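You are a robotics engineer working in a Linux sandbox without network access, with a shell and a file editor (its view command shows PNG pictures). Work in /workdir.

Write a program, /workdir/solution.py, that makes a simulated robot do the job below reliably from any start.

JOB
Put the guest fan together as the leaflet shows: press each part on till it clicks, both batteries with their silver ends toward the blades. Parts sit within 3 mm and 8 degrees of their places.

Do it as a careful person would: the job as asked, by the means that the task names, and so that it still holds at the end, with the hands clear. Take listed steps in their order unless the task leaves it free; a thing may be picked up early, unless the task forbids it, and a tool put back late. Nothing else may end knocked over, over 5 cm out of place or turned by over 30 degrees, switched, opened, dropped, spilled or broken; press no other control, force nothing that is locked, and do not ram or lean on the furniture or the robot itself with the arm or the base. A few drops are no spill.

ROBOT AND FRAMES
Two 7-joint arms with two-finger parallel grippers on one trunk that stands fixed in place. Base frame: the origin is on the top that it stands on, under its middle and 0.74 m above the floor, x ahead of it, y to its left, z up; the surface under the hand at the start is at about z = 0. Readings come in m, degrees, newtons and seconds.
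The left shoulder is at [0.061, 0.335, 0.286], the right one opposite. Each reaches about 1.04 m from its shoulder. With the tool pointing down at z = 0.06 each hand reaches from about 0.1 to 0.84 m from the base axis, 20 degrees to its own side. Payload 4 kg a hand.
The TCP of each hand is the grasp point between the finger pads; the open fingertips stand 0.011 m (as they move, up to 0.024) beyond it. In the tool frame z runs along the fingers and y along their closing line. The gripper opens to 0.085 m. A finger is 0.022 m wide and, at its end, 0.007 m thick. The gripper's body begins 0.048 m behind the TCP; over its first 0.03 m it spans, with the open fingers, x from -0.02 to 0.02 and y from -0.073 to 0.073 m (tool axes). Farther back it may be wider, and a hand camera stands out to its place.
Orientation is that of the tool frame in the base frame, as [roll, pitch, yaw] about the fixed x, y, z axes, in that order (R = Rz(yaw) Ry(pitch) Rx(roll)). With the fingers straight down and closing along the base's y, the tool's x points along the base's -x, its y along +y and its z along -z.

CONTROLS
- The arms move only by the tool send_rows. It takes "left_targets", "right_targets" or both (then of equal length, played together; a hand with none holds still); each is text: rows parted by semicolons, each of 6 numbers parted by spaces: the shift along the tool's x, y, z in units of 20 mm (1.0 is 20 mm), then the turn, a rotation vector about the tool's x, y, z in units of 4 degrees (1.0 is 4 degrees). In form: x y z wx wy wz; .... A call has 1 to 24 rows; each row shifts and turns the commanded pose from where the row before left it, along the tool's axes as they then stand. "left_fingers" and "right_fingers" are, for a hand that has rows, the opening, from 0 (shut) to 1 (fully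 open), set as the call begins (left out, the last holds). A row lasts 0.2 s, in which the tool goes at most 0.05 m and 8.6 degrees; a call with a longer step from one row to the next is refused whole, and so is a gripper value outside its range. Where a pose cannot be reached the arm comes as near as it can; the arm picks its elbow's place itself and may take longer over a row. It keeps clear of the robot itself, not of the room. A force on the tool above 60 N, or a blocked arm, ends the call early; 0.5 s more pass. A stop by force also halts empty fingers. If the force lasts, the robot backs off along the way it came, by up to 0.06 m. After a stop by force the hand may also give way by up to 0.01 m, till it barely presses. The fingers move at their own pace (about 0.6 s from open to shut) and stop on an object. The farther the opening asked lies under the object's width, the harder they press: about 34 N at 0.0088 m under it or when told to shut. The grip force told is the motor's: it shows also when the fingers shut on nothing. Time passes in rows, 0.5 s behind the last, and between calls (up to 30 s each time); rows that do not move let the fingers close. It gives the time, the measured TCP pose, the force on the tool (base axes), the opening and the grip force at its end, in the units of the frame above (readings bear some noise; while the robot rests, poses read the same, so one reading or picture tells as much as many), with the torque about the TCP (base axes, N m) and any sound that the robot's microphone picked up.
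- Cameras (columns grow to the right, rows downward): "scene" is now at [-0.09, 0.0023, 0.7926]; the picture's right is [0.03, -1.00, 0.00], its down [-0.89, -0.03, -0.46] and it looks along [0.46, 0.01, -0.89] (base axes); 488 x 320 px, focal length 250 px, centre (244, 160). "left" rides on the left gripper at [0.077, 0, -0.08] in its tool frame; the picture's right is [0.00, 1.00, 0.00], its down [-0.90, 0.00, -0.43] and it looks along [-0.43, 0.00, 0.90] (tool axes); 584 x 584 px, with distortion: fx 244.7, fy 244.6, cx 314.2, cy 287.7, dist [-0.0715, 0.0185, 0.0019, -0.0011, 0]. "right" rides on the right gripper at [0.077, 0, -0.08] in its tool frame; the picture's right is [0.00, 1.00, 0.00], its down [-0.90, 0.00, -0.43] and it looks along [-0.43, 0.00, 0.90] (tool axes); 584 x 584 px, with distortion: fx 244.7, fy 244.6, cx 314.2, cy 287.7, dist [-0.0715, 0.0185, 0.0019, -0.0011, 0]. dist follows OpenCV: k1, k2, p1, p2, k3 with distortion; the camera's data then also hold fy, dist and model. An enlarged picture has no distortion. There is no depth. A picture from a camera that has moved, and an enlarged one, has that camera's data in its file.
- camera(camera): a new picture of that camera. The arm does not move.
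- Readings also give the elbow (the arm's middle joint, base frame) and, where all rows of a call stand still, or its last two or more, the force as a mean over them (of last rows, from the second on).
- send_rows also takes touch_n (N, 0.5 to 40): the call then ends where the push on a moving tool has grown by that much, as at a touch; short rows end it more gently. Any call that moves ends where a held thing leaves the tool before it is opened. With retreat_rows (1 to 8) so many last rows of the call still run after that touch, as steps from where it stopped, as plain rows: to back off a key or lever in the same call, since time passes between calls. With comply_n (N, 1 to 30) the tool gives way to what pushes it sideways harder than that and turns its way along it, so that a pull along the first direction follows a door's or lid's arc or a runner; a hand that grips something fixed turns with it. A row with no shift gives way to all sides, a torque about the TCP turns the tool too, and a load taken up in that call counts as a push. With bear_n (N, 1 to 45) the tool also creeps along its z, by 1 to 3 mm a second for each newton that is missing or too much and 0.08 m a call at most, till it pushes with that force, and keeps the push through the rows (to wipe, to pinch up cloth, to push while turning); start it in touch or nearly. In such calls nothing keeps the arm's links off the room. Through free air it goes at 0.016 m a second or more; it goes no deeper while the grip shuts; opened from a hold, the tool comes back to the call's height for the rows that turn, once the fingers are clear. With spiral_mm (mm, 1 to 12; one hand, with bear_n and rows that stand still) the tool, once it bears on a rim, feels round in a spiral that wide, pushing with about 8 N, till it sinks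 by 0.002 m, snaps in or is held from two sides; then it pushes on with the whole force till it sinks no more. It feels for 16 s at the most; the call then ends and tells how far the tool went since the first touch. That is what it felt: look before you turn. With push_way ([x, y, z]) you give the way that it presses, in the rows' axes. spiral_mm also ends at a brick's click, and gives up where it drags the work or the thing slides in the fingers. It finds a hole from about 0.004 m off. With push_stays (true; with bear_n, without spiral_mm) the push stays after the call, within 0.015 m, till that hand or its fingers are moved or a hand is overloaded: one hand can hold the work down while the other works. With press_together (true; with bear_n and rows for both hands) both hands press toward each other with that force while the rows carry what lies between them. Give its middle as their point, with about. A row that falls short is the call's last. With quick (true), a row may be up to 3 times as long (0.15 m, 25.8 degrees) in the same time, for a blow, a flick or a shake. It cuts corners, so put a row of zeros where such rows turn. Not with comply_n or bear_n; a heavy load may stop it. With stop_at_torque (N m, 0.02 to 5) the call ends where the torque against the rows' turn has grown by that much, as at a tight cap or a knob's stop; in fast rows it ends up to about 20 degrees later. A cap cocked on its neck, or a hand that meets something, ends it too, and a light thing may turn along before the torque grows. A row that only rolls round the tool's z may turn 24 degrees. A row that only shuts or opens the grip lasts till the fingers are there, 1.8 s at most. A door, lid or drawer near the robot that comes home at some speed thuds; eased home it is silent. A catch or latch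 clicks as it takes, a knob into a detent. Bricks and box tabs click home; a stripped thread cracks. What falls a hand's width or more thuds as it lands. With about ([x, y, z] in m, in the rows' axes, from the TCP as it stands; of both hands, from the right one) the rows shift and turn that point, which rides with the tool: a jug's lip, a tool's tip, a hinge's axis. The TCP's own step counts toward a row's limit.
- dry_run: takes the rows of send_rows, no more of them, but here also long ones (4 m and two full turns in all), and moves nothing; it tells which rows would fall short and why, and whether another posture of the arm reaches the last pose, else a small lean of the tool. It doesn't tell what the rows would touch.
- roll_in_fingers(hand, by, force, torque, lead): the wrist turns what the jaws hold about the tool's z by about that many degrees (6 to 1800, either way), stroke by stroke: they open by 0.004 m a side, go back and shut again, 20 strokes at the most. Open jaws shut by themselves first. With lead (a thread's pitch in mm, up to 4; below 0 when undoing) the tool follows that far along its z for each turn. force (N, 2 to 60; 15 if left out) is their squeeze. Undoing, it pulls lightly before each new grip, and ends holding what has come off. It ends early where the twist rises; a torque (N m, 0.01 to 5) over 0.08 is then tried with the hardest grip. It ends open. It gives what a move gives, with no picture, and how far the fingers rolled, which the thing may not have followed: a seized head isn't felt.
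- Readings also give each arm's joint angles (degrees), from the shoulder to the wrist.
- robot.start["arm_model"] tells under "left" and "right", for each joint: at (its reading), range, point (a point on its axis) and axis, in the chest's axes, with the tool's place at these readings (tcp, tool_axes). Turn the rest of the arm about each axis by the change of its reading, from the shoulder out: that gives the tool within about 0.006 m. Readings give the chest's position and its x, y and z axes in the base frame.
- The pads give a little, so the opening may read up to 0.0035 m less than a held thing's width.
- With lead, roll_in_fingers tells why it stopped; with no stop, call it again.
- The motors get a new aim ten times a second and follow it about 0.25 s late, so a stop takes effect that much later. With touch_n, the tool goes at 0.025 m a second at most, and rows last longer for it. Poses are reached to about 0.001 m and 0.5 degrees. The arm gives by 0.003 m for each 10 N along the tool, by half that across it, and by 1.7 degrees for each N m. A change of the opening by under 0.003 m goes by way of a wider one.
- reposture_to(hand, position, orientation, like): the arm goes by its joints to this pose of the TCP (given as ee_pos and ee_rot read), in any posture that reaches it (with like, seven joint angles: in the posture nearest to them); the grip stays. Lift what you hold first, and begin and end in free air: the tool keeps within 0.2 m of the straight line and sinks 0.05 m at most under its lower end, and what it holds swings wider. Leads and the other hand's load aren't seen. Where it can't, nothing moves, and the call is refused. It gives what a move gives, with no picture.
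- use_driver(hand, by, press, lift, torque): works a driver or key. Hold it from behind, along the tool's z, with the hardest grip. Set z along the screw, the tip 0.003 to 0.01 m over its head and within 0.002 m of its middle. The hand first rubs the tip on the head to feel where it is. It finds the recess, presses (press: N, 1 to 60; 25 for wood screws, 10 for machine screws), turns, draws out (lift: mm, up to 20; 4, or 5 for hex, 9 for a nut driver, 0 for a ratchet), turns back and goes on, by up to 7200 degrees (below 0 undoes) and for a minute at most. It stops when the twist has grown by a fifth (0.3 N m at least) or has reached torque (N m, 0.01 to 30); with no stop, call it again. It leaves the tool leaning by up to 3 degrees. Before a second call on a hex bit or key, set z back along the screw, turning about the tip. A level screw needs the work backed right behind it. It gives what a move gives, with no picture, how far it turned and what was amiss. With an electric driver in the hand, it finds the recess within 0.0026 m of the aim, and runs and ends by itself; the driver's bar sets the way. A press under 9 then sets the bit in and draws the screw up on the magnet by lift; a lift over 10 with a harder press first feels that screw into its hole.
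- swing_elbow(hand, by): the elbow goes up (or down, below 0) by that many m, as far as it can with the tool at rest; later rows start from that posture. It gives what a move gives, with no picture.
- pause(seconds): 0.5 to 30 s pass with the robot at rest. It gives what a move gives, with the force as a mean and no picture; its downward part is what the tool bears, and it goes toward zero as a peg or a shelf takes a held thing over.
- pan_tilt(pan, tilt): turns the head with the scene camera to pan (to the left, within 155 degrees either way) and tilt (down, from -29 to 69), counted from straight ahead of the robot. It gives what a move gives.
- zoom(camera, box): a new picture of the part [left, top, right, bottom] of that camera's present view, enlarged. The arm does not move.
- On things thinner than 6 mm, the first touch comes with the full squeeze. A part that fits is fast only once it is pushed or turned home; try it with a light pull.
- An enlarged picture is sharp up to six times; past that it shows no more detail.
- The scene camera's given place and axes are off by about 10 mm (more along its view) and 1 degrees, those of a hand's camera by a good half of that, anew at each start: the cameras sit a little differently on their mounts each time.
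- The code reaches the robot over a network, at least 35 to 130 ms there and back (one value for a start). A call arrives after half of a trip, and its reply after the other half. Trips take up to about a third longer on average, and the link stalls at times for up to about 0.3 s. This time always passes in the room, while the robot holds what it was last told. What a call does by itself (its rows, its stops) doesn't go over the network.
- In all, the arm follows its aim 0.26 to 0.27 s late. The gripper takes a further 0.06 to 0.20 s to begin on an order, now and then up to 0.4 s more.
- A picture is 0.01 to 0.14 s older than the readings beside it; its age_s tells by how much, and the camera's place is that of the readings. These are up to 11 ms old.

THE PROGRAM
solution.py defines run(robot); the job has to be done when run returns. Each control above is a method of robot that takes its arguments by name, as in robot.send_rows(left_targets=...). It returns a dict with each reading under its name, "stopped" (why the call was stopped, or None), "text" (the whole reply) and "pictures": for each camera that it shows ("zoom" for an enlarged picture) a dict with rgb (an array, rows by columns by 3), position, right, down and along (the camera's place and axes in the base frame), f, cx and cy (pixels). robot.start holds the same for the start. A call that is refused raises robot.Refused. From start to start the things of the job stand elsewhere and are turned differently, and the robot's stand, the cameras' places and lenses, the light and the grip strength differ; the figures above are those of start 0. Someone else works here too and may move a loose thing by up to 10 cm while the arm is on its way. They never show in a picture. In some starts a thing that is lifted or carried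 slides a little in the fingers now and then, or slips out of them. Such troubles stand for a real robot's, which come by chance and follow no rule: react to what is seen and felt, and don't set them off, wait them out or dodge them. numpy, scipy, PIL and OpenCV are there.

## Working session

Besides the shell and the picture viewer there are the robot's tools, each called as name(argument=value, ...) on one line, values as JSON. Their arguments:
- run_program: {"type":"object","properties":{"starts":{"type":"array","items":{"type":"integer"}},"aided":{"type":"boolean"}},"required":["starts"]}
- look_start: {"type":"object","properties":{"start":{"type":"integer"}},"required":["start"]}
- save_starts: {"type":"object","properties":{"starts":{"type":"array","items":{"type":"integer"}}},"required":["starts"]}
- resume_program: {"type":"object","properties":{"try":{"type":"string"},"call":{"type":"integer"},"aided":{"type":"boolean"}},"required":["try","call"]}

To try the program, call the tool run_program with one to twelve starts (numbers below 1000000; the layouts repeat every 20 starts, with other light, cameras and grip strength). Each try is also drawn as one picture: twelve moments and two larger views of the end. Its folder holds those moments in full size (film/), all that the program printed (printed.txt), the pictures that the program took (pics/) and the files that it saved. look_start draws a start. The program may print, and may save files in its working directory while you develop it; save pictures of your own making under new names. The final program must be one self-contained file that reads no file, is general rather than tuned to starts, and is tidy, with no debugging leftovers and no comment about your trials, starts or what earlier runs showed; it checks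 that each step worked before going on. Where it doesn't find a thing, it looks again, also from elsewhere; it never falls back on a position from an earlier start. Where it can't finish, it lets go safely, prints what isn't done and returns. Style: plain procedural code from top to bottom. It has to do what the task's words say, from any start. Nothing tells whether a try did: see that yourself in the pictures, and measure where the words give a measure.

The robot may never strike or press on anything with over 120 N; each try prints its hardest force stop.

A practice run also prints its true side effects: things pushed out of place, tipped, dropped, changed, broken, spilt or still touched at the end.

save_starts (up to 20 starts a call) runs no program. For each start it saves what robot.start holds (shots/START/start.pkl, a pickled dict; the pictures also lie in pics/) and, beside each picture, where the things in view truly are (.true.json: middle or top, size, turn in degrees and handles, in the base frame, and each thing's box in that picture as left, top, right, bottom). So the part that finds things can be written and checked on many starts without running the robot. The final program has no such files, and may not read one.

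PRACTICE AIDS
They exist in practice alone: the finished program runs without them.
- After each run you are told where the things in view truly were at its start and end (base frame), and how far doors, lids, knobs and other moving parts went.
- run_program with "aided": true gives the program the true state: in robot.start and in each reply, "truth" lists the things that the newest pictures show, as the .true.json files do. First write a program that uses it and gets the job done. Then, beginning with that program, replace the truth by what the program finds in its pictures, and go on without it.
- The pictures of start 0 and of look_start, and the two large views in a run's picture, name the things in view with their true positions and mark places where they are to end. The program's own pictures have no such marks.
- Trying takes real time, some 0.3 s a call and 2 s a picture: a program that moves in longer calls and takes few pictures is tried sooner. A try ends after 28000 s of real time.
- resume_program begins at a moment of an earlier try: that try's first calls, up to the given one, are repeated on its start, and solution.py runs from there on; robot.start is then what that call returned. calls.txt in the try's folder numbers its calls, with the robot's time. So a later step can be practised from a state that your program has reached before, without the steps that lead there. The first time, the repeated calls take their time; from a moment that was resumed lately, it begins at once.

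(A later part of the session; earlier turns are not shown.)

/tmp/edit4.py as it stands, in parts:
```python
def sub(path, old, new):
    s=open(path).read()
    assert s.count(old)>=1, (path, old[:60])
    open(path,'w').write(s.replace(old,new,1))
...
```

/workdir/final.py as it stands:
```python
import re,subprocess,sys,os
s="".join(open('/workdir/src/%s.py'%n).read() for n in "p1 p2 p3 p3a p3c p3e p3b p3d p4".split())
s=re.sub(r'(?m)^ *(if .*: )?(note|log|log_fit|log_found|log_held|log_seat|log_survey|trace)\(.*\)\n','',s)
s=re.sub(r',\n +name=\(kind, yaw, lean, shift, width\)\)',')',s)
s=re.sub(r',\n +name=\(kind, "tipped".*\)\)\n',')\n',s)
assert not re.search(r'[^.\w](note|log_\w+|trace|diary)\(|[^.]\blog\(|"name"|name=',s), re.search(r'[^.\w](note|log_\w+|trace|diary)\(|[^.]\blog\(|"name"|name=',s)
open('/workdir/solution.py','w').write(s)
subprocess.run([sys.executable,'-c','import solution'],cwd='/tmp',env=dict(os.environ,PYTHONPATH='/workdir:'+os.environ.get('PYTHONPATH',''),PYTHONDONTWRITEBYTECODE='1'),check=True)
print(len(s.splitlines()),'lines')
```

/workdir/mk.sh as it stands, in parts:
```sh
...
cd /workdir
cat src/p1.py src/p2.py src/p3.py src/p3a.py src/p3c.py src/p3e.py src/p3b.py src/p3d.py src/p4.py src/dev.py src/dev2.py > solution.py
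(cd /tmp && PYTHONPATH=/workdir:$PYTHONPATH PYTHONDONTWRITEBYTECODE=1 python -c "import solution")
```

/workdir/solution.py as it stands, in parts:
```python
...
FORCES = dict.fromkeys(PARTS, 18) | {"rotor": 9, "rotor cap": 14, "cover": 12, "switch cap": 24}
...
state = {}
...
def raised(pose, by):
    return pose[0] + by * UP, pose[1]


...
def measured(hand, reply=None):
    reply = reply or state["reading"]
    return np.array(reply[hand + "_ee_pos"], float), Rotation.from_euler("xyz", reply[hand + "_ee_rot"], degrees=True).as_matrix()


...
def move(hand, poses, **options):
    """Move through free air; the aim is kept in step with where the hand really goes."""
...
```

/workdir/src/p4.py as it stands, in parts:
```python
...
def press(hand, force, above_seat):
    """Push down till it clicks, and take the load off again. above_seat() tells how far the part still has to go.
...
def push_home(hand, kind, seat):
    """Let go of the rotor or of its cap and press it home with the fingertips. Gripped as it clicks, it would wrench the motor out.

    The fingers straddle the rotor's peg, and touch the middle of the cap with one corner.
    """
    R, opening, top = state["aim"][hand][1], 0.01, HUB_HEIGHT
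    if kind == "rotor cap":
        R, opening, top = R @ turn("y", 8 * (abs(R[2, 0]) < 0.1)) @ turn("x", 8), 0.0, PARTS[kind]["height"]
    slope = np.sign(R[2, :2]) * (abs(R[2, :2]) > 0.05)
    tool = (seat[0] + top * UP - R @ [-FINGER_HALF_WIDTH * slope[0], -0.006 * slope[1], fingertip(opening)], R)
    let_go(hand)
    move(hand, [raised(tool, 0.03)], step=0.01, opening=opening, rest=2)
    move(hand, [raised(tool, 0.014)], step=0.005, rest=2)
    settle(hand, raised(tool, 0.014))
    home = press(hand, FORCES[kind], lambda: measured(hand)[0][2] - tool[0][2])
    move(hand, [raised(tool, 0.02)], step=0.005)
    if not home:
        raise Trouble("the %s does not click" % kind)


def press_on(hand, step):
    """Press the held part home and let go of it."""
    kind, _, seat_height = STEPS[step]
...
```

```bash
cd /workdir && cat src/dev.py src/dev2.py src/x16.py src/x13.py; cat src/p3c.py; ls runs | tail -20
```

```text
import pickle
LOG = []
def note(*a):
    print("  %.0f" % state["reading"]["t"], *a)
def log(tag, picture, **more):
    rec = {k: v for k, v in picture.items() if k not in ("rgb", "cache")}
    rec.update(png=cv2.imencode(".png", picture["rgb"][:, :, ::-1])[1], tag=tag, t=state["reading"]["t"], step=state["step"],
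               truth=state.get("truth"), body=state["body"], **more)
    if state["held"]: rec["held"] = dict(state["held"])
    with open("log%03d_%s.pkl" % (len(LOG), tag), "wb") as f: pickle.dump(rec, f)
    LOG.append(tag)
_call = call
def call(control, **arguments):
    reply = _call(control, **arguments)
    if "truth" in reply and control in ("camera", "zoom"): state["truth"] = reply["truth"]
    if "left_elbow" in reply:
        for h in HANDS:
            e = reply[h + "_elbow"]
            if (e[2] < 0.3 or abs(e[1]) > 0.5) and not state.get("warned" + h) == state["step"]:
                state["warned" + h] = state["step"]; note("ELBOW", h, e, round(wrist_twist(h, measured(h))))
    for l in reply["text"].splitlines():
        if "reach" in l and control != "swing_elbow": note("TEXT", control, l[:420], [(measured(h)[0] * 1e3).round().tolist() for h in HANDS])
        if l.startswith("heard"): note(l, control, [round(reply[h + "_wrist_force"][2]) for h in HANDS] if "left_elbow" in reply else "")
    return reply


clicked = lambda: state["clicked"]
NAMES = {"fan motor": "motor", "five-blade rotor": "rotor", "rotor cap": "rotor cap", "fan guard": "guard", "blue battery": "battery",
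         "battery cover": "cover", "switch cap": "switch cap", "fan body": "body"}
DIARY = open("diary.txt", "w")
def diary(*a):
    print("%.0f" % state["reading"]["t"], state["step"], *a, file=DIARY, flush=True)
def truth_near(kind, p):
    out = []
    for t in state.get("truth") or []:
        if NAMES.get(t["name"]) != kind: continue
        u = towards(t["yaw"]); q = np.r_[t["centre"][:2], t["foot_top_z"][0]] - {"body": 0.0725, "rotor": 0.003}.get(kind, 0) * u
        out.append((np.linalg.norm(q - p), q, t))
    return min(out, key=lambda o: o[0])[1:] if out else (None, None)
def versus(kind, pose, axes=np.eye(3)):
    q, t = truth_near(kind, pose[0])
    return "" if t is None else "T%s yaw%.0f tilt%d" % ((axes.T @ (q - pose[0]) * 1e3).round(1), wrap(t["yaw"] - heading(pose[1][:, 0])), t["tilt"])
def log_found(kind, fits):
    diary("found", kind, [(round(a, 2), (q[0][:2] * 1e3).round().astype(int).tolist()) for a, q in sorted(fits, key=lambda f: -f[0])[:4]])
def log_fit(kind, agreement, pose):
    diary("fit", kind, np.round(agreement, 2), (pose[0] * 1e3).round(1), "yaw%.1f tilt%.1f" % (heading(pose[1][:, 0]), tilt_of(pose)), versus(kind, pose, pose[1] if kind == "body" else np.eye(3)))
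def log_seat(agreement, pose):
    s = np.array([STEPS[state["step"]][1], 0, 0]); b = state["body"]
    diary("seat", "%.2f" % agreement, (b[1].T @ (placed(pose, s) - placed(b, s)) * 1e3).round(1)[:2], "yaw%.1f" % wrap(heading(pose[1][:, 0]) - heading(b[1][:, 0])), versus("body", b, b[1]), versus("body", pose, b[1]))
def log_held(kind, agreement, pose, expected, tool):
    d = lambda q: np.r_[tool[1].T @ (q[0] - expected[0]) * 1e3, np.degrees(Rotation.from_matrix(tool[1].T @ q[1] @ expected[1].T @ tool[1]).as_rotvec())[1]].round(1)
    diary("held", kind, "%.2f" % agreement, d(pose), versus(kind, expected, tool[1]), "w%.1f" % (reading(state["held"]["hand"], "gripper_width") * 1e3))
def log_survey():
    diary("survey", (state["body"][0] * 1e3).round(), [(t["kind"], (t["pose"][0] * 1e3).round().astype(int).tolist()) for t in state["things"]])
_note, _print, _press = note, print, press
def note(*a):
    diary(*a)
def print(*a, **k):
    if "file" not in k: diary(*a); a = ("%.0f/%d" % (state["reading"]["t"], state["step"]),) + a
    _print(*a, **k)
TRACE = []
def trace(hand, h):
    f = state["body"][1].T @ reading(hand, "wrist_force")
    TRACE.append("%.1f:%.0f,%.0f,%.0f%s" % (h * 1e3, *f, "*" * clicked()))
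def press(hand, force, above_seat):
    TRACE.clear(); r = _press(hand, force, above_seat); diary("pressed", r, hand, " ".join(TRACE)); return r
np.set_printoptions(suppress=True)
_settle = settle
def settle(hand, pose, **k):
    try:
        return _settle(hand, pose, **k)
    except Trouble:
        diary("unsettled", hand, "off", ((pose[0] - measured(hand)[0]) * 1e3).round(1), "rot", np.degrees(Rotation.from_matrix(pose[1] @ measured(hand)[1].T).as_rotvec()).round(1),
              "F", reading(hand, "wrist_force"), "q", reading(hand, "joint angles"), "post %.0f" % (post_gap(pose) * 1e3), "z", pose[1][:, 2].round(2), "x", pose[1][:, 0].round(2))
        raise

_call16 = call
def call(control, **a):
    r = _call16(control, **a)
    for l in r["text"].splitlines():
        if l.startswith("heard") and (state["step"] > 1 or "pop" in l): print(l, "F", round(max(r[h + "_wrist_force"][2] for h in HANDS), 1))
    return r
def zs(hand):
    call("camera", camera=hand)
    return [(NAMES[t["name"]][:7], t["centre"][2], t["tilt"], round(t["yaw"])) for t in state["truth"] if t["name"] in NAMES and np.linalg.norm(np.array(t["centre"][:2]) - state["body"][0][:2]) < 0.08 and NAMES[t["name"]] in ("body", "motor", "rotor", "rotor cap")]
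_fit16 = fit_part
def fit_part(step, careful):
    _fit16(step, careful)
    if step >= LAST and clicked(): state["step"] = 9
def pull(hand, by=0.008):
    here = state["aim"][hand]
    follow(hand, [raised(measured(hand), by)], step=0.002, rest=3)
    print("pulled", by, round(push(hand), 2), zs(hand))
    return here
def shove(hand, force, above_seat):
    out = []
    for _ in range(40):
        out.append("%.1f:%.0f" % (above_seat() * 1e3, push(hand)))
        if push(hand) > force or above_seat() < -0.004: break
        follow(hand, [raised(state["aim"][hand], -0.001)], rest=1)
    print("shove", " ".join(out), zs(hand))
def moment(hand, P):
    F, T = np.array(reading(hand, "wrist_force")), np.array(reading(hand, "torque"))
    return T + np.cross(measured(hand)[0] - P, F)
def popped(): return any("pop" in s for s in state["heard"])
def lever(hand, P, way, n=25, by=0.0003):
    out = []
    for _ in range(n):
        follow(hand, [(state["aim"][hand][0] + by * way, state["aim"][hand][1])], rest=4)
        out.append("%.1f,%.1f,%.0f:%.0f" % (*reading(hand, "wrist_force"), np.linalg.norm(moment(hand, P)[:2]) * 1e3))
        if popped(): break
    print("lever", " ".join(out))
def tips_press(hand, force, above_seat, kind):
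    held, grip = state["held"], state["held"]["grip"]
    seat = seat_of(state["step"])
    follow(hand, [raised(state["aim"][hand], -above_seat() + 0.002)], step=0.001, touch_n=1.5)
    hold = state["aim"][hand]
    set_fingers(hand, grip["width"] + 0.008)
    state["held"] = None
    move(hand, [raised(hold, 0.02)], step=0.008)
    opening = 0.008 if kind == "rotor" else 0.0
    R = tool_axes(tool_yaw(hold[1]))
    top = seat[0] + {"rotor": 0.0169, "rotor cap": 0.0111}[kind] * UP
    tool = (top + fingertip(opening) * UP, R)
    move(hand, [raised(tool, 0.012)], step=0.005, opening=opening, rest=4)
    settle(hand, raised(tool, 0.012))
    r = _press16(hand, force, lambda: measured(hand)[0][2] - tool[0][2])
    state["held"] = held
    return r, tool
def wrench(hand):
    return "%.1f,%.1f,%.0f:%.0f,%.0f" % (*reading(hand, "wrist_force"), *(moment(hand, seat_of(0)[0])[:2] * 1e3))
_press16 = press

_follow13 = follow
RNG = None
def follow(hand, poses, step=0.04, opening=None, rest=0, again=True, **options):
    global RNG
    held = state["held"]
    if RNG is None:
        RNG = np.random.default_rng(int(state["robot"].start["pictures"]["scene"]["rgb"].sum()))
        state["drop_steps"] = list(RNG.choice(8, 4, replace=False))
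    if held and held["hand"] == hand and not options and opening is None and state["step"] in state["drop_steps"] and held["step"] == state["step"] \
            and chain(poses[-1], held["in_hand"])[0][2] > 0.03 and not clicked() and held_pose(hand)[0][2] > 0.03:
        rows, ends = rows_through(state["aim"][hand], poses, step)
        length = np.linalg.norm(poses[-1][0] - state["aim"][hand][0])
        if RNG.random() < 0.15 + 1.2 * length:
            k = RNG.integers(len(ends))
            state["drop_steps"].remove(state["step"])
            _follow13(hand, ends[:k + 1], step)
            _follow13(hand, ends[k:k + 3], step, opening=held["grip"]["width"] + 0.008, rest=3)
            set_fingers(hand, 0.0)
            print("INJECTED drop of", held["kind"], (placed(inverse(state["body"]), chain(ends[k], held["in_hand"])[0]) * 1e3).round())
            raise Trouble("injected")
    return _follow13(hand, poses, step, opening, rest, again, **options)


# ---------------------------------------------------------------- measuring from close by

def look(hand, kind, pose, margin):
    picture = close_up(hand, placed(pose, SHAPES[kind]["points"][::7]), margin)
    log("part", picture, kind=kind, guess=pose, hand=hand, margin=margin)
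    return picture


def on_rim(kind, pose):
    """Whether a part at this pose reaches over the rim of a tray."""
    foot = placed(pose, FOOTPRINTS[kind])
    beyond = [(abs(placed(inverse(tray), foot)[:, :2]) - TRAY_HALF).max(1) for tray in trays()]
    return any(distances.min() < -0.008 and distances.max() > 0.003 for distances in beyond)


def lies_well(kind, pose):
    """Whether a part at this pose stands upright on the bare table or on a tray's floor."""
    return tilt_of(pose) < 6 and abs(pose[0][2] - floor_at(pose[0])) < 0.006 and not on_rim(kind, pose) \
        and np.linalg.norm((pose[0] - state["body"][0])[:2]) > 0.052


def level_guesses(picture, guess):
    """The poses on the table or on a tray's floor that look from this camera as the guess does."""
    floors = {floor_at(guess[0] + 0.02 * towards(angle)) for angle in range(0, 360, 45)} if len(trays()) == 2 else (0.0, TRAY_FLOOR)
    return [(ray_to_plane(picture, project(picture, guess[0]), height), turn("z", heading(guess[1][:, 0]))) for height in floors]


def measure_part(kind, guess, picture):
    """The pose of a loose part that stands near the guess."""
    swing = {"rotor": 5, "battery": 8, "cover": 4}.get(kind, 0)
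    fits = [locate([picture], SHAPES[kind], start, 0.028, swing, [0.002, 0.002, 0.0003, 0, 0, swing / 2]) for start in level_guesses(picture, guess)]
    (agreement,), pose = max(fits, key=lambda fit: fit[0][0] - 10 * abs(fit[1][0][2] - guess[0][2]))
    log_fit(kind, [agreement], pose)
    if agreement < 0.45:
        state["mistaken"].append((kind, guess[0]))
        raise Trouble("the %s is not where it was" % kind)
    if kind == "battery" and silver_end_first(picture, pose)[1][:, 0] @ pose[1][:, 0] < 0:
        raise Trouble("the battery lies the other way round")
    return pose


def confirm_part(kind, guess, pictures):
    """A loose part's exact pose from these pictures, the last of them taken from just over it."""
    if len(pictures) > 1:
        freedom = [0.002, 0.002, 0.0003, 0, 0, kind in ("rotor", "battery", "cover")]
        fits = [refine(pictures, SHAPES[kind], start, freedom) for start in level_guesses(pictures[0], guess)]
    else:
        fits = [refine(pictures, SHAPES[kind], guess, [0.001, 0.001, 0.0003, 0, 0, 0], (guess[0], np.eye(3)))]
    pose, agreement = max(fits, key=lambda fit: sum(fit[1]) - 20 * abs(fit[0][0][2] - guess[0][2]))
    log_fit(kind, agreement, pose)
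    if agreement[-1] < 0.28:
        raise Trouble("the %s is no longer where it was" % kind)
    return pose


def held_model_pose(tool):
    """Where the held part's shape lies with the tool at this pose."""
    return spun(chain(tool, state["held"]["in_hand"]), -state["held"]["spin"])


def past_held(picture):
    """The picture with the held part among the things that stand in the way."""
    if state["held"]:
        picture["in_front"].append((held_model_pose(picture["tool"]), SHAPES[state["held"]["kind"]]["planes"]))
    return picture


def viewpoint(hand, tool):
    """A pose near this one, and turned like it, from which the hand's camera sees much of the fan."""
    model, points, choices = fan_shape(state["step"]), obstacles(), []
    seat = np.array([STEPS[state["step"]][1], 0, 0])
    camera_side = heading(tool[1][:, 0])
    for distance, side in [(0.0, 0)] + [(distance, side) for distance in (0.045, 0.085, 0.125) for side in range(0, 360, 30)]:
        pose = (tool[0] + distance * towards(camera_side + side), tool[1])
        seen = contour(past_held(hand_view(hand, pose)), model, state["body"])[0]
        cost = strain(hand, pose) + 8 * distance
        if state["held"]:
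            legs = [between(state["aim"][hand], pose, 12), between(pose, tool, 8)]
            cost += 6 * exposure(legs[0], points) + 12 * exposure(legs[1], points) + 4 * (tallest_under(pose, points) > 0)
        choices.append((np.exp(-np.linalg.norm(seen - seat, axis=1) / 0.15).sum(), cost, pose))
    most = max(choice[0] for choice in choices) + 1
    return min(choices, key=lambda choice: choice[1] - 15 * choice[0] / most)[2]


def measure_body(hand, tool):
    """Look at the fan from near this pose of the hand and find just where it lies."""
    travel(hand, viewpoint(hand, tool), rest=2)
    model = fan_shape(state["step"])
    picture = past_held(close_up(hand, placed(state["body"], model["points"][::20]), 0.02))
    log("body", picture, hand=hand)
    agreement, pose = locate([picture], model, state["body"], 0.03, 5, [0.002, 0.002, 0, 0, 0, 1])
    log_fit("body", agreement, pose)
    if agreement[0] < 0.33:
        state["mistaken"].append(("body", state["body"][0]))
        raise Trouble("the fan is not where it was")
    state["body"] = pose


def measure_seat(hand):
    """Measure the fan once more round the present seat, from the very pose in which the hand is about to work there."""
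    seat = seat_of(state["step"])
    picture = past_held(close_up(hand, seat[0][None], 0.055))
    log("seat", picture, hand=hand)
    pose, (agreement,) = refine([picture], fan_shape(state["step"]), state["body"], [0.0015, 0.0015, 0, 0, 0, 0.4], seat)
    log_seat(agreement, pose)
    if agreement > 0.45 and apart(pose, state["body"]) < 0.003:
        state["body"] = pose


def cap_on_stem(hand):
    """Whether the switch cap is on its stem, as far as the hand's camera can tell from where it is."""
    top = placed(seat_of(state["step"]), circle(0.003, PARTS["switch cap"]["height"] + 0.001, 12))
    picture = close_up(hand, top, 0.07)
    log("stem", picture, hand=hand)
    for frame, solids in picture["in_front"] + [(state["body"], fan_shape(state["step"])["planes"])]:
        top = top[~behind(placed(inverse(frame), picture["position"]), placed(inverse(frame), top), solids)]
    note("orange", len(top), sampled(picture, colour_masks(picture)["orange"], top).sum())
    return len(top) < 6 or sampled(picture, colour_masks(picture)["orange"], top).mean() > 0.4


def check_held(hand):
    """Make sure that the part still sits in the fingers as it did, and measure just how."""
    held = state["held"]
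    kind, model = held["kind"], SHAPES[held["kind"]]
    if not holding(hand):
        raise Trouble("the %s is no longer held" % kind)
    picture = close_up(hand, placed(held_model_pose(measured(hand)), model["points"][::7]), 0.01)
    tool = picture["tool"]
    expected, pads = spun(chain(tool, held["as_gripped"]), -held["spin"]), (placed(tool, [0, 0, 0.018]), tool[1])
    log("held", picture, kind=kind, guess=expected, hand=hand)
    freedom = [0.002, 0.001, 0.0005, 0.5, 2, 1.5 * (kind == "rotor")]
    starts = [expected] + [search(picture, model, expected, reach)[1] for reach in (0.002, 0.012)]
    fits = [refine([picture], model, start, freedom, pads) for start in starts]
    pose, (agreement,) = max(fits, key=lambda fit: fit[1][0] - 10 * np.linalg.norm(fit[0][0] - expected[0]))
    log_held(kind, agreement, pose, expected, tool)
    in_hand = chain(inverse(tool), spun(pose, held["spin"]))
    first = held.setdefault("first_seen", in_hand)
    askew = not -0.004 < reading(hand, "gripper_width") - held["grip"]["width"] < 0.003
    crept = np.linalg.norm(in_hand[0] - first[0]) > (0.0035 if kind == "cover" else 0.0015)
    if askew or crept or agreement < 0.3 or np.linalg.norm(pose[0] - expected[0]) > 0.004:
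        held["in_hand"] = raised(held["as_gripped"], 0.006 * (first is not in_hand))
        raise Trouble("the %s has slid in the fingers" % kind)
    held["in_hand"] = in_hand
055_start208
055_start209
056_start210
056_start211
056_start212
056_start213
056_start214
056_start215
057_start211
057_start216
057_start217
057_start218
057_start219
057_start220
058_start216
059_start211
059_start216
059_start219
059_start220
060_start216
```

```bash
cd /workdir && grep -E "heard|pressed|set " runs/059_start211/diary.txt | cut -c1-400; echo; for r in runs/057_* runs/059_*; do echo $r; grep -E " 2 (heard|pressed)" $r/diary.txt | cut -c1-300; done; grep -n "snap" runs/059_start211/calls.txt | head
```

```text
127 0 pressed True right 0.9:0,-1,-0 0.6:0,-1,2 0.8:-1,0,3 -0.4:-0,-1,3* -0.4:0,0,0*
177 1 set rotor 4.2 [0.1, -0.2, -0.9]
191 1 pressed True left 0.5:0,0,0* 0.5:0,0,0*
243 2 set rotor cap 1.2 [-0.4, -0.3, 1.3]
262 2 pressed True right 1.3:1,-0,1* 1.3:1,-0,2*
280 2 heard: pop 1
294 10 Not done: a part was heard to pop out of its clips after it had clicked in.

runs/057_start211
274 2 heard: snap F 11.2
275 2 pressed True right 1.1:1,-0,1 1.0:0,-1,2 0.8:1,-1,4 0.7:-1,-0,5 0.6:-0,0,6 0.6:0,-1,7 -0.2:1,-1,8 -0.2:-0,-1,8 -0.4:0,1,9 -0.4:0,-1,9 -0.8:0,1,11* -0.2:1,-1,4*
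298 2 heard: pop 1
298 2 heard: pop F 11.4
309 2 pressed False right -0.2:1,-0,3 -0.3:-1,0,5 -0.3:-0,1,5 -0.4:-0,-1,6 -0.5:2,1,9 -0.5:2,-1,8 -0.6:0,1,9 -0.6:0,-0,9 -0.6:0,1,9 -0.7:0,-1,11 -0.8:-0,1,13 -0.8:-0,-1,13 -1.1:0,0,11 -1.2:0,-0,14 -1.1:0,-1,15 -1.1:1,-0,16 -1.2:1,0,16 -1.3:-0,1,19 -0.5:0,1,5
runs/057_start216
243 2 heard: snap F 8.9
245 2 pressed True right 1.1:0,-1,2 1.1:-0,-0,2 0.9:1,1,3 0.9:-1,1,4 0.8:0,-0,5 0.7:-0,-1,6 0.3:-0,0,7 0.3:-0,0,8 -0.1:0,-1,8 -0.4:0,0,9* 0.1:0,0,1*
278 2 pressed False right 0.1:0,0,1 0.0:0,-1,2 -0.2:1,-0,4 -0.2:1,-1,4 -0.1:-1,0,4 -0.2:-0,-1,6 -0.3:1,-0,6 -0.3:1,0,7 -0.4:1,-0,9 -0.4:0,0,8 -0.5:0,-1,10 -0.6:1,-0,11 -0.6:0,-1,12 -0.6:1,1,14 -0.6:0,-0,13 -0.6:1,-0,14 -0.7:0,-0,18 -0.1:-1,0,2
runs/057_start217
226 2 heard: snap F 9.0
227 2 pressed True right 1.0:0,-1,2 0.8:0,-1,4 0.8:-1,2,4 0.7:0,0,6 0.7:-1,0,5 0.5:1,0,7 0.5:1,0,7 -0.0:0,-2,8 -0.3:-2,0,9* -0.0:-0,0,4*
261 2 pressed False right -0.0:0,0,4 -0.0:-1,0,2 -0.1:-1,0,4 -0.2:1,-2,5 -0.2:-0,-1,5 -0.3:0,-1,8 -0.4:1,-0,8 -0.4:1,-1,10 -0.7:1,-0,12 -0.7:2,1,11 -0.7:0,0,13 -0.7:0,-0,12 -0.8:0,-1,14 -0.8:1,-1,14 -0.8:0,-1,15 -0.8:-1,1,16 -0.8:0,0,17 -0.9:0,-1,19 -0.3:-1,1,4
runs/057_start218
342 2 heard: snap F 9.9
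344 2 pressed True right 1.3:-0,-0,2 1.1:-0,-1,5 1.1:0,-0,4 1.0:-1,0,6 1.0:0,-0,6 0.8:-0,0,8 0.8:1,-0,7 0.1:1,0,8 -0.5:0,-0,10* -0.1:1,0,3*
372 2 pressed False right -0.2:0,-1,4 -0.2:0,-0,2 -0.3:0,-0,5 -0.3:-1,1,6 -0.3:0,1,6 -0.4:-1,1,9 -0.5:0,0,9 -0.5:0,1,10 -0.6:1,1,11 -0.7:0,-0,12 -0.7:0,-1,13 -0.7:-1,-1,14 -0.7:-0,-0,15 -0.7:1,0,15 -0.8:2,-1,18 -0.2:-1,0,4
runs/057_start219
240 2 heard: snap F 9.3
242 2 pressed True right 1.0:1,-1,0 0.9:1,0,2 0.9:0,-1,2 0.7:1,0,4 0.6:-1,-0,4 0.5:0,-1,6 0.1:-1,-1,7 -0.3:0,-1,8 -0.4:0,0,8 -0.6:0,-1,9* -0.2:1,-1,3*
272 2 pressed False right -0.2:1,-1,3 -0.2:0,-0,3 -0.2:0,-0,4 -0.4:-1,-1,6 -0.4:0,0,6 -0.4:1,-0,8 -0.5:1,-2,8 -0.6:-1,-1,9 -0.7:1,-1,12 -0.8:-1,-2,14 -0.8:2,-1,14 -0.7:1,-2,14 -0.8:1,-1,16 -0.9:1,-1,16 -0.9:0,-1,17 -0.9:2,1,19 -0.3:1,1,5
runs/057_start220
242 2 heard: snap F 9.4
243 2 pressed True right 1.1:0,0,1 0.8:-1,-1,5 0.8:-0,-1,4 0.6:-0,1,7 0.6:-1,0,7 0.2:-1,2,8 -0.7:-1,1,9* -0.5:-1,1,4*
253 2 heard: pop 1
253 2 heard: pop F 11.4
266 2 pressed False right -0.5:-2,1,6 -0.5:-1,0,5 -0.6:0,-1,8 -0.6:-1,-0,7 -0.7:-1,-2,10 -0.9:1,0,11 -1.0:0,0,10 -1.0:-0,-0,12 -1.1:-0,-1,12 -1.2:-0,-0,16 -1.3:-0,-1,16 -1.4:-1,1,18 -0.5:1,-0,8
runs/059_start211
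262 2 pressed True right 1.3:1,-0,1* 1.3:1,-0,2*
280 2 heard: pop 1
runs/059_start216
250 2 pressed True right 1.6:0,0,1 1.1:-1,0,1 1.1:-1,1,1 0.8:0,-0,3 0.6:1,1,4 0.4:-1,-0,5 0.4:-1,-1,5 0.4:-0,0,7 0.3:1,-1,7 -0.2:-1,-0,8 -0.2:1,-2,9 -0.6:2,1,11* -0.3:-0,0,1*
328 2 heard: pop 1
runs/059_start219
288 2 pressed True left 1.2:-0,-1,2 0.7:0,-0,4 0.9:-1,-1,5 0.9:-1,-0,4 0.7:0,-1,7 0.7:-1,0,8 0.7:0,0,7 -0.2:-0,1,8 -0.6:1,-1,9* -0.2:-1,-1,3*
303 2 heard: pop 1
runs/059_start220
296 2 pressed True left 1.1:0,-0,1 0.8:-1,-0,5 0.8:0,1,2 0.8:1,-1,3 0.6:-0,-1,6 -0.0:-2,1,8 -0.0:0,-1,8 -0.7:-1,-0,10* -0.2:-1,-0,1*
322 2 heard: pop 1
```

```bash
cd /workdir && cat runs/0[3-6]*/diary.txt | grep -h "heard" | sed -E 's/^[0-9]+ //; s/\[.*//' | sort | uniq -c | sort -rn | head -40; ls runs/059_start211; tail -30 runs/059_start211/calls.txt | cut -c1-200
```

```text
     35 1 heard: snap, pop 1
     14 2 heard: pop 1
      6 10 Not done: a part was heard to pop out of its clips after it had clicked in.
      6 1 heard: pop 1
      4 2 heard: snap
      4 1 heard: snap, pop
      4 0 heard: snap F 3.0
      4 0 heard: snap
      3 2 heard: snap, pop 1
      3 1 heard: snap F 4.0
      2 7 heard: pop 1
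      2 2 heard: snap F 9.6
      2 2 heard: snap F 9.4
      2 2 heard: snap F 7.9
      2 2 heard: pop, snap 1
      2 2 heard: pop F 11.4
      2 1 heard: snap, pop F 2.6
      2 0 heard: snap F 3.5
      2 0 heard: snap F 3.2
      2 0 heard: snap F 2.9
      1 8 Not done: a part was heard to pop out of its clips after it had clicked in.
      1 2 heard: snap, pop F 7.9
      1 2 heard: snap F 9.9
      1 2 heard: snap F 9.5
      1 2 heard: snap F 9.3
      1 2 heard: snap F 9.0
      1 2 heard: snap F 8.9
      1 2 heard: snap F 8.8
      1 2 heard: snap F 8.5
      1 2 heard: snap F 11.2
      1 2 heard: snap F 10.6
      1 2 heard: pop, snap F 8.2
      1 2 heard: pop, snap F 8.1
      1 2 heard: pop F 8.9
      1 2 heard: pop F 6.0
      1 2 heard: pop F 18.9
      1 2 heard: pop F 14.3
      1 2 heard: pop F 13.9
      1 2 heard: pop F 13.4
      1 2 heard: pop F 12.4
calls.txt
diary.txt
film
film.png
log000_top.pkl
log001_cal.pkl
log002_cal.pkl
log003_cal.pkl
log004_cal.pkl
log005_cal.pkl
log006_cal.pkl
log007_cal.pkl
log008_cal.pkl
log009_cal.pkl
log010_cal.pkl
log011_cal.pkl
log012_cal.pkl
log013_cal.pkl
log014_cal.pkl
log015_cal.pkl
log016_cal.pkl
log017_part.pkl
log018_part.pkl
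log019_held.pkl
log020_body.pkl
log021_held.pkl
log022_seat.pkl
log023_held.pkl
log024_part.pkl
log025_part.pkl
log026_held.pkl
log027_body.pkl
log028_held.pkl
log029_seat.pkl
log030_held.pkl
log031_part.pkl
log032_part.pkl
log033_held.pkl
log034_body.pkl
log035_held.pkl
log036_seat.pkl
log037_held.pkl
pics
printed.txt
solution.py
191 250.4 s send_rows
192 251.2 s send_rows
193 251.9 s send_rows
194 252.7 s send_rows
195 253.5 s send_rows
196 254.3 s send_rows
197 255.0 s send_rows
198 255.8 s send_rows
199 256.6 s send_rows
200 257.4 s send_rows
201 261.3 s send_rows
202 262.3 s send_rows
203 264.3 s send_rows
204 265.0 s send_rows
205 268.0 s send_rows
206 270.4 s send_rows
207 271.5 s send_rows
208 273.5 s send_rows
209 274.9 s send_rows
210 277.6 s send_rows
211 280.1 s send_rows
212 281.2 s send_rows
213 283.2 s send_rows
214 284.8 s send_rows
215 285.8 s send_rows
216 286.5 s send_rows
217 288.3 s send_rows
218 289.3 s send_rows
219 291.6 s send_rows
220 294.5 s reposture_to
```

```bash
cd /workdir && for s in 0 1 2 3 4 5 6 7; do echo "== step $s"; grep -hE "^[0-9]+ $s pressed" runs/05[4-9]_*/diary.txt | cut -d' ' -f3- | awk '{n=NF; printf "%s %s first=%s last=%s %s n=%d\n",$2,$3,$4,$(n-1),$n,n-3}' | head -14; done; cat runs/059_start211/printed.txt | cut -c1-300
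```

```text
== step 0
True right first=0.4:-0,-0,1 last=-1.0:0,-1,2* -1.0:0,-1,2* n=4
True right first=1.0:0,0,1 last=-0.2:0,0,3* -0.2:0,0,0* n=5
True right first=0.6:-0,1,1 last=-0.5:0,-1,3* -0.5:0,-1,3* n=5
True left first=0.7:0,0,1 last=-0.4:-1,0,4* -0.4:-1,-0,6* n=6
True right first=0.5:-1,-0,3 last=-0.5:1,-1,2* -0.5:1,-1,2* n=3
True right first=0.7:-1,-0,-0 last=-0.6:2,1,3* -0.6:2,1,3* n=3
True right first=0.4:-1,-0,-0 last=-0.8:-1,1,3* -0.8:-1,1,3* n=4
True right first=4.7:0,-0,-0 last=-0.8:-1,0,2* -0.8:-1,0,2* n=11
True right first=4.4:-0,-0,-0 last=-0.6:-0,-1,4* -0.6:-0,-1,4* n=10
True right first=0.5:1,-1,2 last=-0.3:-1,1,3* -0.3:-0,0,3* n=4
True right first=0.6:-1,-1,2 last=-0.4:1,-0,4* -0.4:0,0,3* n=4
True right first=0.5:-0,-0,1 last=-0.7:1,0,3* -0.7:0,2,3* n=5
True right first=0.5:0,-0,-1 last=-1.0:-1,-1,6* -1.0:-0,-1,3* n=5
True right first=1.7:-1,-1,-0 last=-1.0:0,0,3* -1.0:0,-1,4* n=6
== step 1
True right first=0.4:-0,-0,3* last=0.4:-0,-0,3* 0.4:-0,-0,3* n=2
True left first=1.2:0,-1,2 last=0.5:-0,-0,2* 0.5:1,-0,2* n=3
True right first=0.6:-1,1,-1* last=0.6:-1,1,-1* 0.6:-1,1,-1* n=2
True right first=0.8:0,-0,-0* last=0.8:0,-0,-0* 0.8:0,-0,-0* n=2
True right first=1.2:-1,0,2 last=0.4:-1,0,3* 0.4:0,0,4* n=3
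True left first=0.6:0,0,0* last=0.6:0,0,0* 0.6:0,0,0* n=2
True left first=0.5:0,1,0* last=0.5:0,1,0* 0.5:0,1,0* n=2
True right first=1.2:-0,0,3 last=0.3:0,0,4* 0.3:0,0,4* n=3
True right first=1.3:-0,0,2 last=0.4:-0,-1,2* 0.5:-1,0,2* n=4
True left first=1.8:0,0,-0 last=0.0:-0,-1,3* 0.2:0,-0,0* n=4
True left first=1.2:0,0,2 last=0.4:0,-1,3* 0.4:0,-1,3* n=3
True left first=1.1:1,-0,3 last=0.4:-1,0,2* 0.4:-1,-0,2* n=3
True right first=0.5:-0,0,0* last=0.5:-0,0,0* 0.5:-0,0,0* n=2
True right first=1.0:0,-0,-0* last=1.0:0,-0,-0* 1.0:0,-0,-0* n=2
== step 2
True right first=1.3:-0,-0,1 last=0.3:-1,-1,8* 0.3:-1,-0,2* n=9
True left first=1.3:1,-0,1 last=0.2:-1,-0,9* 0.2:-0,0,5* n=7
True right first=1.4:-1,-0,0 last=0.2:1,-1,8* 0.2:0,0,0* n=8
True right first=1.7:0,0,0 last=0.4:2,-0,8* 0.5:1,0,5* n=9
True right first=1.5:-0,0,3 last=0.1:1,-0,8* 0.1:-1,1,3* n=8
True right first=1.4:1,0,3 last=0.1:-1,-0,10* 0.2:2,-1,3* n=7
True left first=1.2:-0,1,1 last=0.1:2,-0,11* 0.1:1,0,0* n=10
True right first=1.1:-0,-0,-0 last=0.0:1,0,10* 0.0:1,-1,6* n=9
True left first=1.4:-0,-1,2 last=0.2:-1,-0,10* 0.2:-1,-0,3* n=8
True right first=1.6:0,-0,0 last=-0.0:-0,-1,9* 0.1:-0,-2,4* n=10
True right first=1.6:0,-0,0 last=0.4:0,2,9* 0.4:-1,1,3* n=9
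True right first=1.4:0,0,1 last=-0.0:0,-0,8* 0.1:1,-1,3* n=7
True right first=1.2:0,-1,2 last=-0.1:1,-1,7* -0.1:1,-2,3* n=8
True right first=1.3:-1,-0,1 last=0.2:-0,-1,10* 0.4:0,-0,3* n=9
== step 3
True left first=1.0:-1,1,-0 last=-0.4:-0,0,4* -0.4:-0,0,4* n=4
True left first=0.6:-0,0,1 last=-0.5:-2,0,5* -0.5:-2,0,5* n=4
True left first=2.4:0,0,-0* last=2.4:0,0,-0* 2.4:0,0,-0* n=2
True right first=0.1:-1,-1,-1* last=0.1:-1,-1,-1* 0.1:-1,-1,-1* n=2
True right first=1.2:0,0,2 last=0.1:-0,1,2* 0.1:-1,0,3* n=4
True left first=-0.5:1,-1,-1* last=-0.5:1,-1,-1* -0.5:1,-1,-1* n=2
True left first=1.1:1,1,2 last=-0.0:1,0,3* -0.0:1,0,3* n=5
True right first=0.6:1,1,2 last=-0.3:1,-1,2* -0.3:0,1,3* n=4
True left first=0.7:-0,0,2 last=-0.3:1,0,3* -0.3:-0,1,3* n=4
True left first=0.8:0,-1,1 last=-0.2:0,1,3* -0.2:-0,-1,4* n=5
True left first=1.3:-0,1,-1 last=-0.0:0,-2,4* -0.0:-0,-2,3* n=4
True left first=1.1:1,-1,3 last=0.2:0,1,4* 0.2:0,1,4* n=3
True left first=0.9:0,-0,1 last=-0.1:-0,0,4* -0.1:-0,0,4* n=5
True left first=1.1:0,-1,-0 last=-0.1:-0,-0,4* -0.1:-0,-0,4* n=4
== step 4
True left first=4.9:0,-0,-0 last=1.0:0,-0,6* 1.0:0,1,3* n=10
True left first=5.7:0,0,0 last=1.0:1,-0,5* 1.0:1,-0,5* n=11
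True left first=5.2:-1,-0,0 last=0.5:-0,-1,5* 0.5:-1,0,3* n=13
True left first=5.0:-0,1,0 last=1.2:-0,-0,5* 1.2:-0,1,3* n=10
True right first=5.1:0,-0,0 last=0.9:0,1,4* 0.8:0,-1,3* n=11
True left first=4.4:-0,0,0 last=-0.0:0,-1,5* -0.0:0,-1,4* n=11
True right first=4.6:-0,1,0 last=0.7:-0,-0,6* 0.7:-0,1,3* n=10
True right first=4.8:-0,-1,-1 last=0.7:0,1,4* 0.7:1,0,3* n=11
True left first=4.3:0,-0,-0 last=0.2:-2,-0,6* 0.2:-1,-1,4* n=11
True right first=4.5:-1,1,-1 last=0.3:-1,-0,5* 0.3:-1,-0,1* n=12
True right first=4.9:0,0,1 last=0.5:0,1,4* 0.5:0,1,3* n=11
True left first=4.8:1,0,-0 last=1.0:0,-0,5* 1.2:-0,-1,1* n=11
True right first=4.7:-0,-2,1 last=0.7:-0,1,5* 0.7:1,-0,4* n=11
True right first=4.3:0,-0,-0 last=0.9:0,2,4* 0.6:2,-1,5* n=10
== step 5
True left first=5.2:1,-1,1 last=0.3:2,0,5* 0.3:-0,-1,0* n=13
True right first=4.7:-0,1,-1 last=0.3:0,-0,6* 0.3:-0,1,2* n=11
True left first=4.7:-0,0,0 last=1.4:1,-0,5* 1.3:1,-1,3* n=9
True right first=5.0:0,0,-0 last=1.5:0,0,5* 1.5:0,0,5* n=8
True right first=5.0:0,-0,-0 last=0.4:-0,0,5* 0.4:0,0,3* n=12
True left first=5.0:0,1,0 last=1.0:-0,-0,4* 1.0:-0,-1,5* n=10
True right first=5.0:-1,0,0 last=1.1:-0,0,4* 0.5:-0,1,5* n=9
True left first=4.7:0,1,0 last=1.1:1,-0,5* 1.1:-1,-0,3* n=11
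True left first=4.6:-1,1,-1 last=1.0:-0,0,5* 1.0:-1,-0,3* n=11
True left first=5.3:-0,-1,1 last=0.5:0,-1,5* 0.5:0,-0,3* n=11
True right first=4.3:1,-1,-1 last=-0.1:-1,0,5* -0.1:-1,0,5* n=10
True left first=4.1:0,-0,-2 last=-0.5:1,-0,5* -0.5:-1,0,3* n=10
True left first=4.7:1,-0,0 last=0.5:1,-1,5* 0.3:2,1,5* n=10
True left first=4.8:-0,1,-0 last=0.0:-0,1,5* 0.0:0,0,4* n=12
== step 6
True left first=7.5:-0,0,0 last=0.1:0,1,6* 0.1:0,1,5* n=14
True right first=-0.0:1,-0,-1* last=-0.0:1,-0,-1* -0.0:1,-0,-1* n=2
True left first=2.9:1,1,1* last=2.9:1,1,1* 2.9:1,1,1* n=2
True left first=1.9:-0,-1,-0 last=-0.3:1,1,3* -0.3:-1,1,1* n=6
True right first=8.9:-0,-1,0 last=0.6:0,0,2* 0.6:0,0,2* n=14
False right first=8.2:0,1,1 last=7.4:-1,-1,9 7.5:1,1,5 n=9
True right first=2.3:-0,-1,-1 last=0.0:0,0,1* 0.3:1,0,-1* n=5
True right first=8.6:0,-0,1 last=0.7:-1,0,1* 0.7:-1,0,1* n=13
False right first=8.6:1,1,-0 last=8.3:-0,1,8 8.4:1,-0,3 n=6
False right first=8.9:1,-0,1 last=8.6:-1,-1,9 8.7:0,0,3 n=6
True right first=0.6:0,-1,1* last=0.6:0,-1,1* 0.6:0,-1,1* n=2
True right first=4.4:1,-0,2 last=2.9:-1,-1,7* 2.9:-3,0,5* n=7
True left first=8.4:-1,-0,-0 last=0.4:-0,-1,2* 0.4:-0,-1,2* n=12
True left first=0.6:-1,1,-0* last=0.6:-1,1,-0* 0.6:-1,1,-0* n=2
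== step 7
True right first=1.2:-0,-1,2 last=-0.5:0,-2,13* -0.3:0,-1,5* n=10
True right first=1.3:-1,-1,1 last=-0.3:-0,1,12* 0.1:-1,-1,5* n=13
True right first=2.1:-0,0,1 last=0.1:1,0,20* 0.6:0,0,6* n=15
True left first=1.3:-0,-0,1 last=-0.1:0,-0,10* 0.0:1,1,4* n=10
True left first=1.1:0,-1,3 last=-0.2:-1,-1,8* 0.0:-1,-1,3* n=6
True right first=0.9:0,-0,3 last=-0.5:-1,-1,18* 0.0:-1,-1,4* n=15
True left first=1.0:-0,1,3 last=-0.2:0,2,9* 0.0:-1,0,5* n=7
True right first=1.4:0,0,0 last=0.3:0,0,10* 0.3:-1,0,2* n=10
True right first=1.1:1,-0,3 last=0.2:1,0,10* 0.3:-1,0,3* n=8
True left first=1.2:1,-0,2 last=-0.9:0,-1,18* -0.2:-1,-1,4* n=13
True right first=1.2:1,1,3 last=0.0:-1,1,9* 0.9:0,0,0* n=10
True right first=1.0:1,0,3 last=-0.1:1,1,8* 0.1:0,2,3* n=7
True left first=1.1:0,-0,3 last=-0.2:2,-1,10* 0.0:1,-0,3* n=7
True right first=1.4:-0,0,2 last=-0.1:-1,0,12* 0.2:0,-0,1* n=11
262/2 cap 1.3:1,-0,1* 1.3:1,-0,2* 
285/2 B POP 2 -0.3,0.2,1.1>0.1,-0.7,9.4 | 0.2,-0.5,1.6>-0.4,-0.8,8.7
294/10 Not done: a part was heard to pop out of its clips after it had clicked in.
```

```bash
cd /workdir && sed -n '/^def press/,$p' runs/059_start211/solution.py | tail -50; grep -nE "^(1[2-9][0-9]|2[0-9][0-9]) " runs/059_start211/diary.txt | cut -c1-200
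```

```text
    state["aim"] = {hand: measured(hand) for hand in HANDS}
    return min(HANDS, key=lambda h: measured(h)[0][2])
def FF(hand):
    u = unit((SHOULDER[hand] - measured(hand)[0]) * [1, 1, 0]); F = np.array(reading(hand, "wrist_force"))
    return "%.1f,%.1f,%.1f" % (F @ u, F @ np.cross(UP, u), F[2])
def method_A(hand, contact):
    _press(hand, 10, lambda: measured(hand)[0][2] - contact[0][2]); return " ".join(TRACE[-3:])
def method_B(hand, contact, depth=0.0055, ff=0.22, step=0.001):
    follow(hand, [raised(state["aim"][hand], contact[0][2] - measured(hand)[0][2] - 0.001)], step=0.001, touch_n=3, rest=2)
    start, R = state["aim"][hand]; u = unit((SHOULDER[hand] - start) * [1, 1, 0]); a = FF(hand)
    follow(hand, [(start - depth * UP + ff * depth * u, R)], step=step, rest=3); b = FF(hand)
    follow(hand, [(start, R)], step=0.002)
    return a + ">" + b
def method_C(hand, contact, **o):
    follow(hand, [raised(state["aim"][hand], contact[0][2] - measured(hand)[0][2] - 0.001)], step=0.001, touch_n=3, rest=2)
    a = FF(hand); p0 = measured(hand)[0]
    r = call("send_rows", **{hand + "_targets": "; ".join(["0 0 0 0 0 0"] * 8)}, push_way=(state["aim"][hand][1].T @ -UP).tolist(), **o)
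    if not state.get("shown"): state["shown"] = 1; print(r["text"][:60], "...", [l for l in r["text"].splitlines() if ":" not in l[:22]], r["stopped"])
    return a + ">" + FF(hand) + " d%s" % ((measured(hand)[0] - p0) * 1e3).round(1)
def cycle(hand, contact, name, f, n):
    out = []
    for i in range(n):
        settle(hand, raised(contact, 0.008))
        before = state["aim"][hand]
        out.append(f(hand, contact))
        follow(hand, [raised(state["aim"][hand], contact[0][2] + 0.008 - state["aim"][hand][0][2] + 0.004)], step=0.003, rest=2)
        follow(hand, [raised(state["aim"][hand], contact[0][2] + 0.008 - measured(hand)[0][2])], step=0.003, rest=2)
        if state["came_loose"]: break
    print(name, "POP" * state["came_loose"], len(out), " | ".join(out))
    return state["came_loose"]
def begin(robot):
    hand = boot(robot); contact = measured(hand)
    follow(hand, [raised(contact, 0.01)], step=0.002, rest=2)
    return hand, contact
_press18 = press
def press(hand, force, above_seat):
    r = _press18(hand, force, above_seat)
    if state["step"] == 2 and r:
        print("cap", " ".join(TRACE[-4:]), "loose" * state["came_loose"])
        contact = measured(hand); state["clicked"] = False
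        follow(hand, [raised(state["aim"][hand], 0.01)], step=0.002, rest=2)
        for name, f, n in (("B", method_B, 5), ("C comply", lambda h, c: method_C(h, c, bear_n=10, comply_n=1), 5), ("A", method_A, 4)):
            if state["came_loose"] or cycle(hand, contact, name, f, n): break
        state["clicked"] = True
    return r
_fit18 = fit_part
def fit_part(step, careful):
    _fit18(step, careful)
    if step >= 2 and state["clicked"]: state["step"] = 9
state["shown"] = 1
20:127 0 pressed True right 0.9:0,-1,-0 0.6:0,-1,2 0.8:-1,0,3 -0.4:-0,-1,3* -0.4:0,0,0*
21:146 1 fit rotor [0.7] [303.5 435.2   5. ] yaw53.2 tilt0.0 T[-0.5 -0.2  0. ] yaw-143 tilt0
22:148 1 fit rotor [0.7 0.6] [303.5 435.2   5. ] yaw53.3 tilt0.0 T[-0.5 -0.2 -0. ] yaw-143 tilt0
23:157 1 held rotor 0.55 [-0.6  0.3 -0.1  0. ] T[-0.6  0.5 -0.2] yaw-143 tilt0 w23.6
24:163 1 fit body [0.8] [402.2  82.9  -0. ] yaw179.7 tilt0.0 T[ 0.7 -0.1  0. ] yaw0 tilt0
25:163 1 held rotor 0.59 [-0.5  0.3 -0.1  0.3] T[-1.1  0.5  0.5] yaw-144 tilt0 w23.6
26:163 1 skim 41 [  62. -107.   64.]
27:168 1 seat 0.74 [0.2 0.2] yaw-0.2 T[ 0.7 -0.1  0. ] yaw0 tilt0 T[ 0.5 -0.3  0. ] yaw0 tilt0
28:168 1 held rotor 0.59 [-0.6  0.3 -0.   0. ] T[-0.8  0.8  0.4] yaw-144 tilt0 w23.6
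29:177 1 set rotor 4.2 [0.1, -0.2, -0.9]
30:191 1 pressed True left 0.5:0,0,0* 0.5:0,0,0*
31:212 2 fit rotor cap [0.88] [197.4 353.7  -0. ] yaw0.8 tilt0.0 T[-0.4 -0.7  0. ] yaw25 tilt0
32:214 2 fit rotor cap [0.88 0.52] [197.4 353.7   0. ] yaw0.8 tilt0.0 T[-0.4 -0.7 -0. ] yaw25 tilt0
33:223 2 held rotor cap 0.81 [-0.3  0.4  0.1  0.3] T[-0.7  0.7  0.3] yaw25 tilt0 w20.7
34:229 2 fit body [0.86] [401.8  84.1  -0. ] yaw179.9 tilt0.0 T[0.3 0.1 0. ] yaw0 tilt0
35:229 2 held rotor cap 0.83 [-0.4  0.4  0.1  0.1] T[-0.7  0.6  1. ] yaw25 tilt0 w20.7
36:229 2 skim 50 [ 43. -72.  66.]
37:234 2 seat 0.79 [0.1 0.4] yaw0.0 T[0.3 0.1 0. ] yaw0 tilt0 T[ 0.2 -0.3 -0. ] yaw0 tilt0
38:234 2 held rotor cap 0.82 [-0.4  0.4  0.   0.2] T[-0.   0.9  0.8] yaw25 tilt0 w20.7
39:243 2 set rotor cap 1.2 [-0.4, -0.3, 1.3]
40:262 2 pressed True right 1.3:1,-0,1* 1.3:1,-0,2*
41:262 2 cap 1.3:1,-0,1* 1.3:1,-0,2* 
42:280 2 heard: pop 1
43:285 2 B POP 2 -0.3,0.2,1.1>0.1,-0.7,9.4 | 0.2,-0.5,1.6>-0.4,-0.8,8.7
44:294 10 Not done: a part was heard to pop out of its clips after it had clicked in.
```

```bash
cd /workdir && cat /tmp/edit4.py; python - <<'EOF'
exec(open('/tmp/edit4.py').read())
sub('src/p4.py','''    home = press(hand, FORCES[kind], lambda: measured(hand)[0][2] - tool[0][2])
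    move(hand, [raised(tool, 0.02)], step=0.005)
''','''    home = press(hand, FORCES[kind], lambda: measured(hand)[0][2] - tool[0][2])
    if home and kind == "rotor cap" and measured(hand)[0][2] - tool[0][2] > 0.0008:
        # The cap still stands high, so that click may have been another part's.
        state["clicked"] = False
        press(hand, FORCES[kind], lambda: measured(hand)[0][2] - tool[0][2])
        state["clicked"] = True
    move(hand, [raised(tool, 0.02)], step=0.005)
''')
EOF
python final.py && awk 'length>150' solution.py | wc -l && python -m pyflakes solution.py 2>&1 | head; grep -nE "log|note|trace|diary" solution.py | head
```

```text
def sub(path, old, new):
    s=open(path).read()
    assert s.count(old)>=1, (path, old[:60])
    open(path,'w').write(s.replace(old,new,1))
def between(path, a, b, new):
    s=open(path).read()
    i=s.index(a); j=s.index(b,i) if b else len(s)
    open(path,'w').write(s[:i]+new+s[j:])
2058 lines
0
python3.13: No module named pyflakes
640:        shade = cv2.GaussianBlur(np.log(rgb + 12), (0, 0), 0.9)
793:    shade = np.log(cv2.GaussianBlur(picture["rgb"].astype(np.float32), (0, 0), 0.8) + 3)
803:    return dict(masks, blue=cv2.morphologyEx(masks["blue"], cv2.MORPH_CLOSE, disc(3)), free=valid, light=light)
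851:    rgb = np.log(picture["rgb"] + 5.0)
1218:        warmth = np.log((view["rgb"][..., 0] + 5.0) / (view["rgb"][..., 2] + 5.0))
1303:    redness = np.log(rgb[..., 0] / rgb[..., 1])
1652:    return sum(hand == other and np.linalg.norm(tool[0] - bad[0]) < 0.03 and np.trace(tool[1].T @ bad[1]) > 2.85
```

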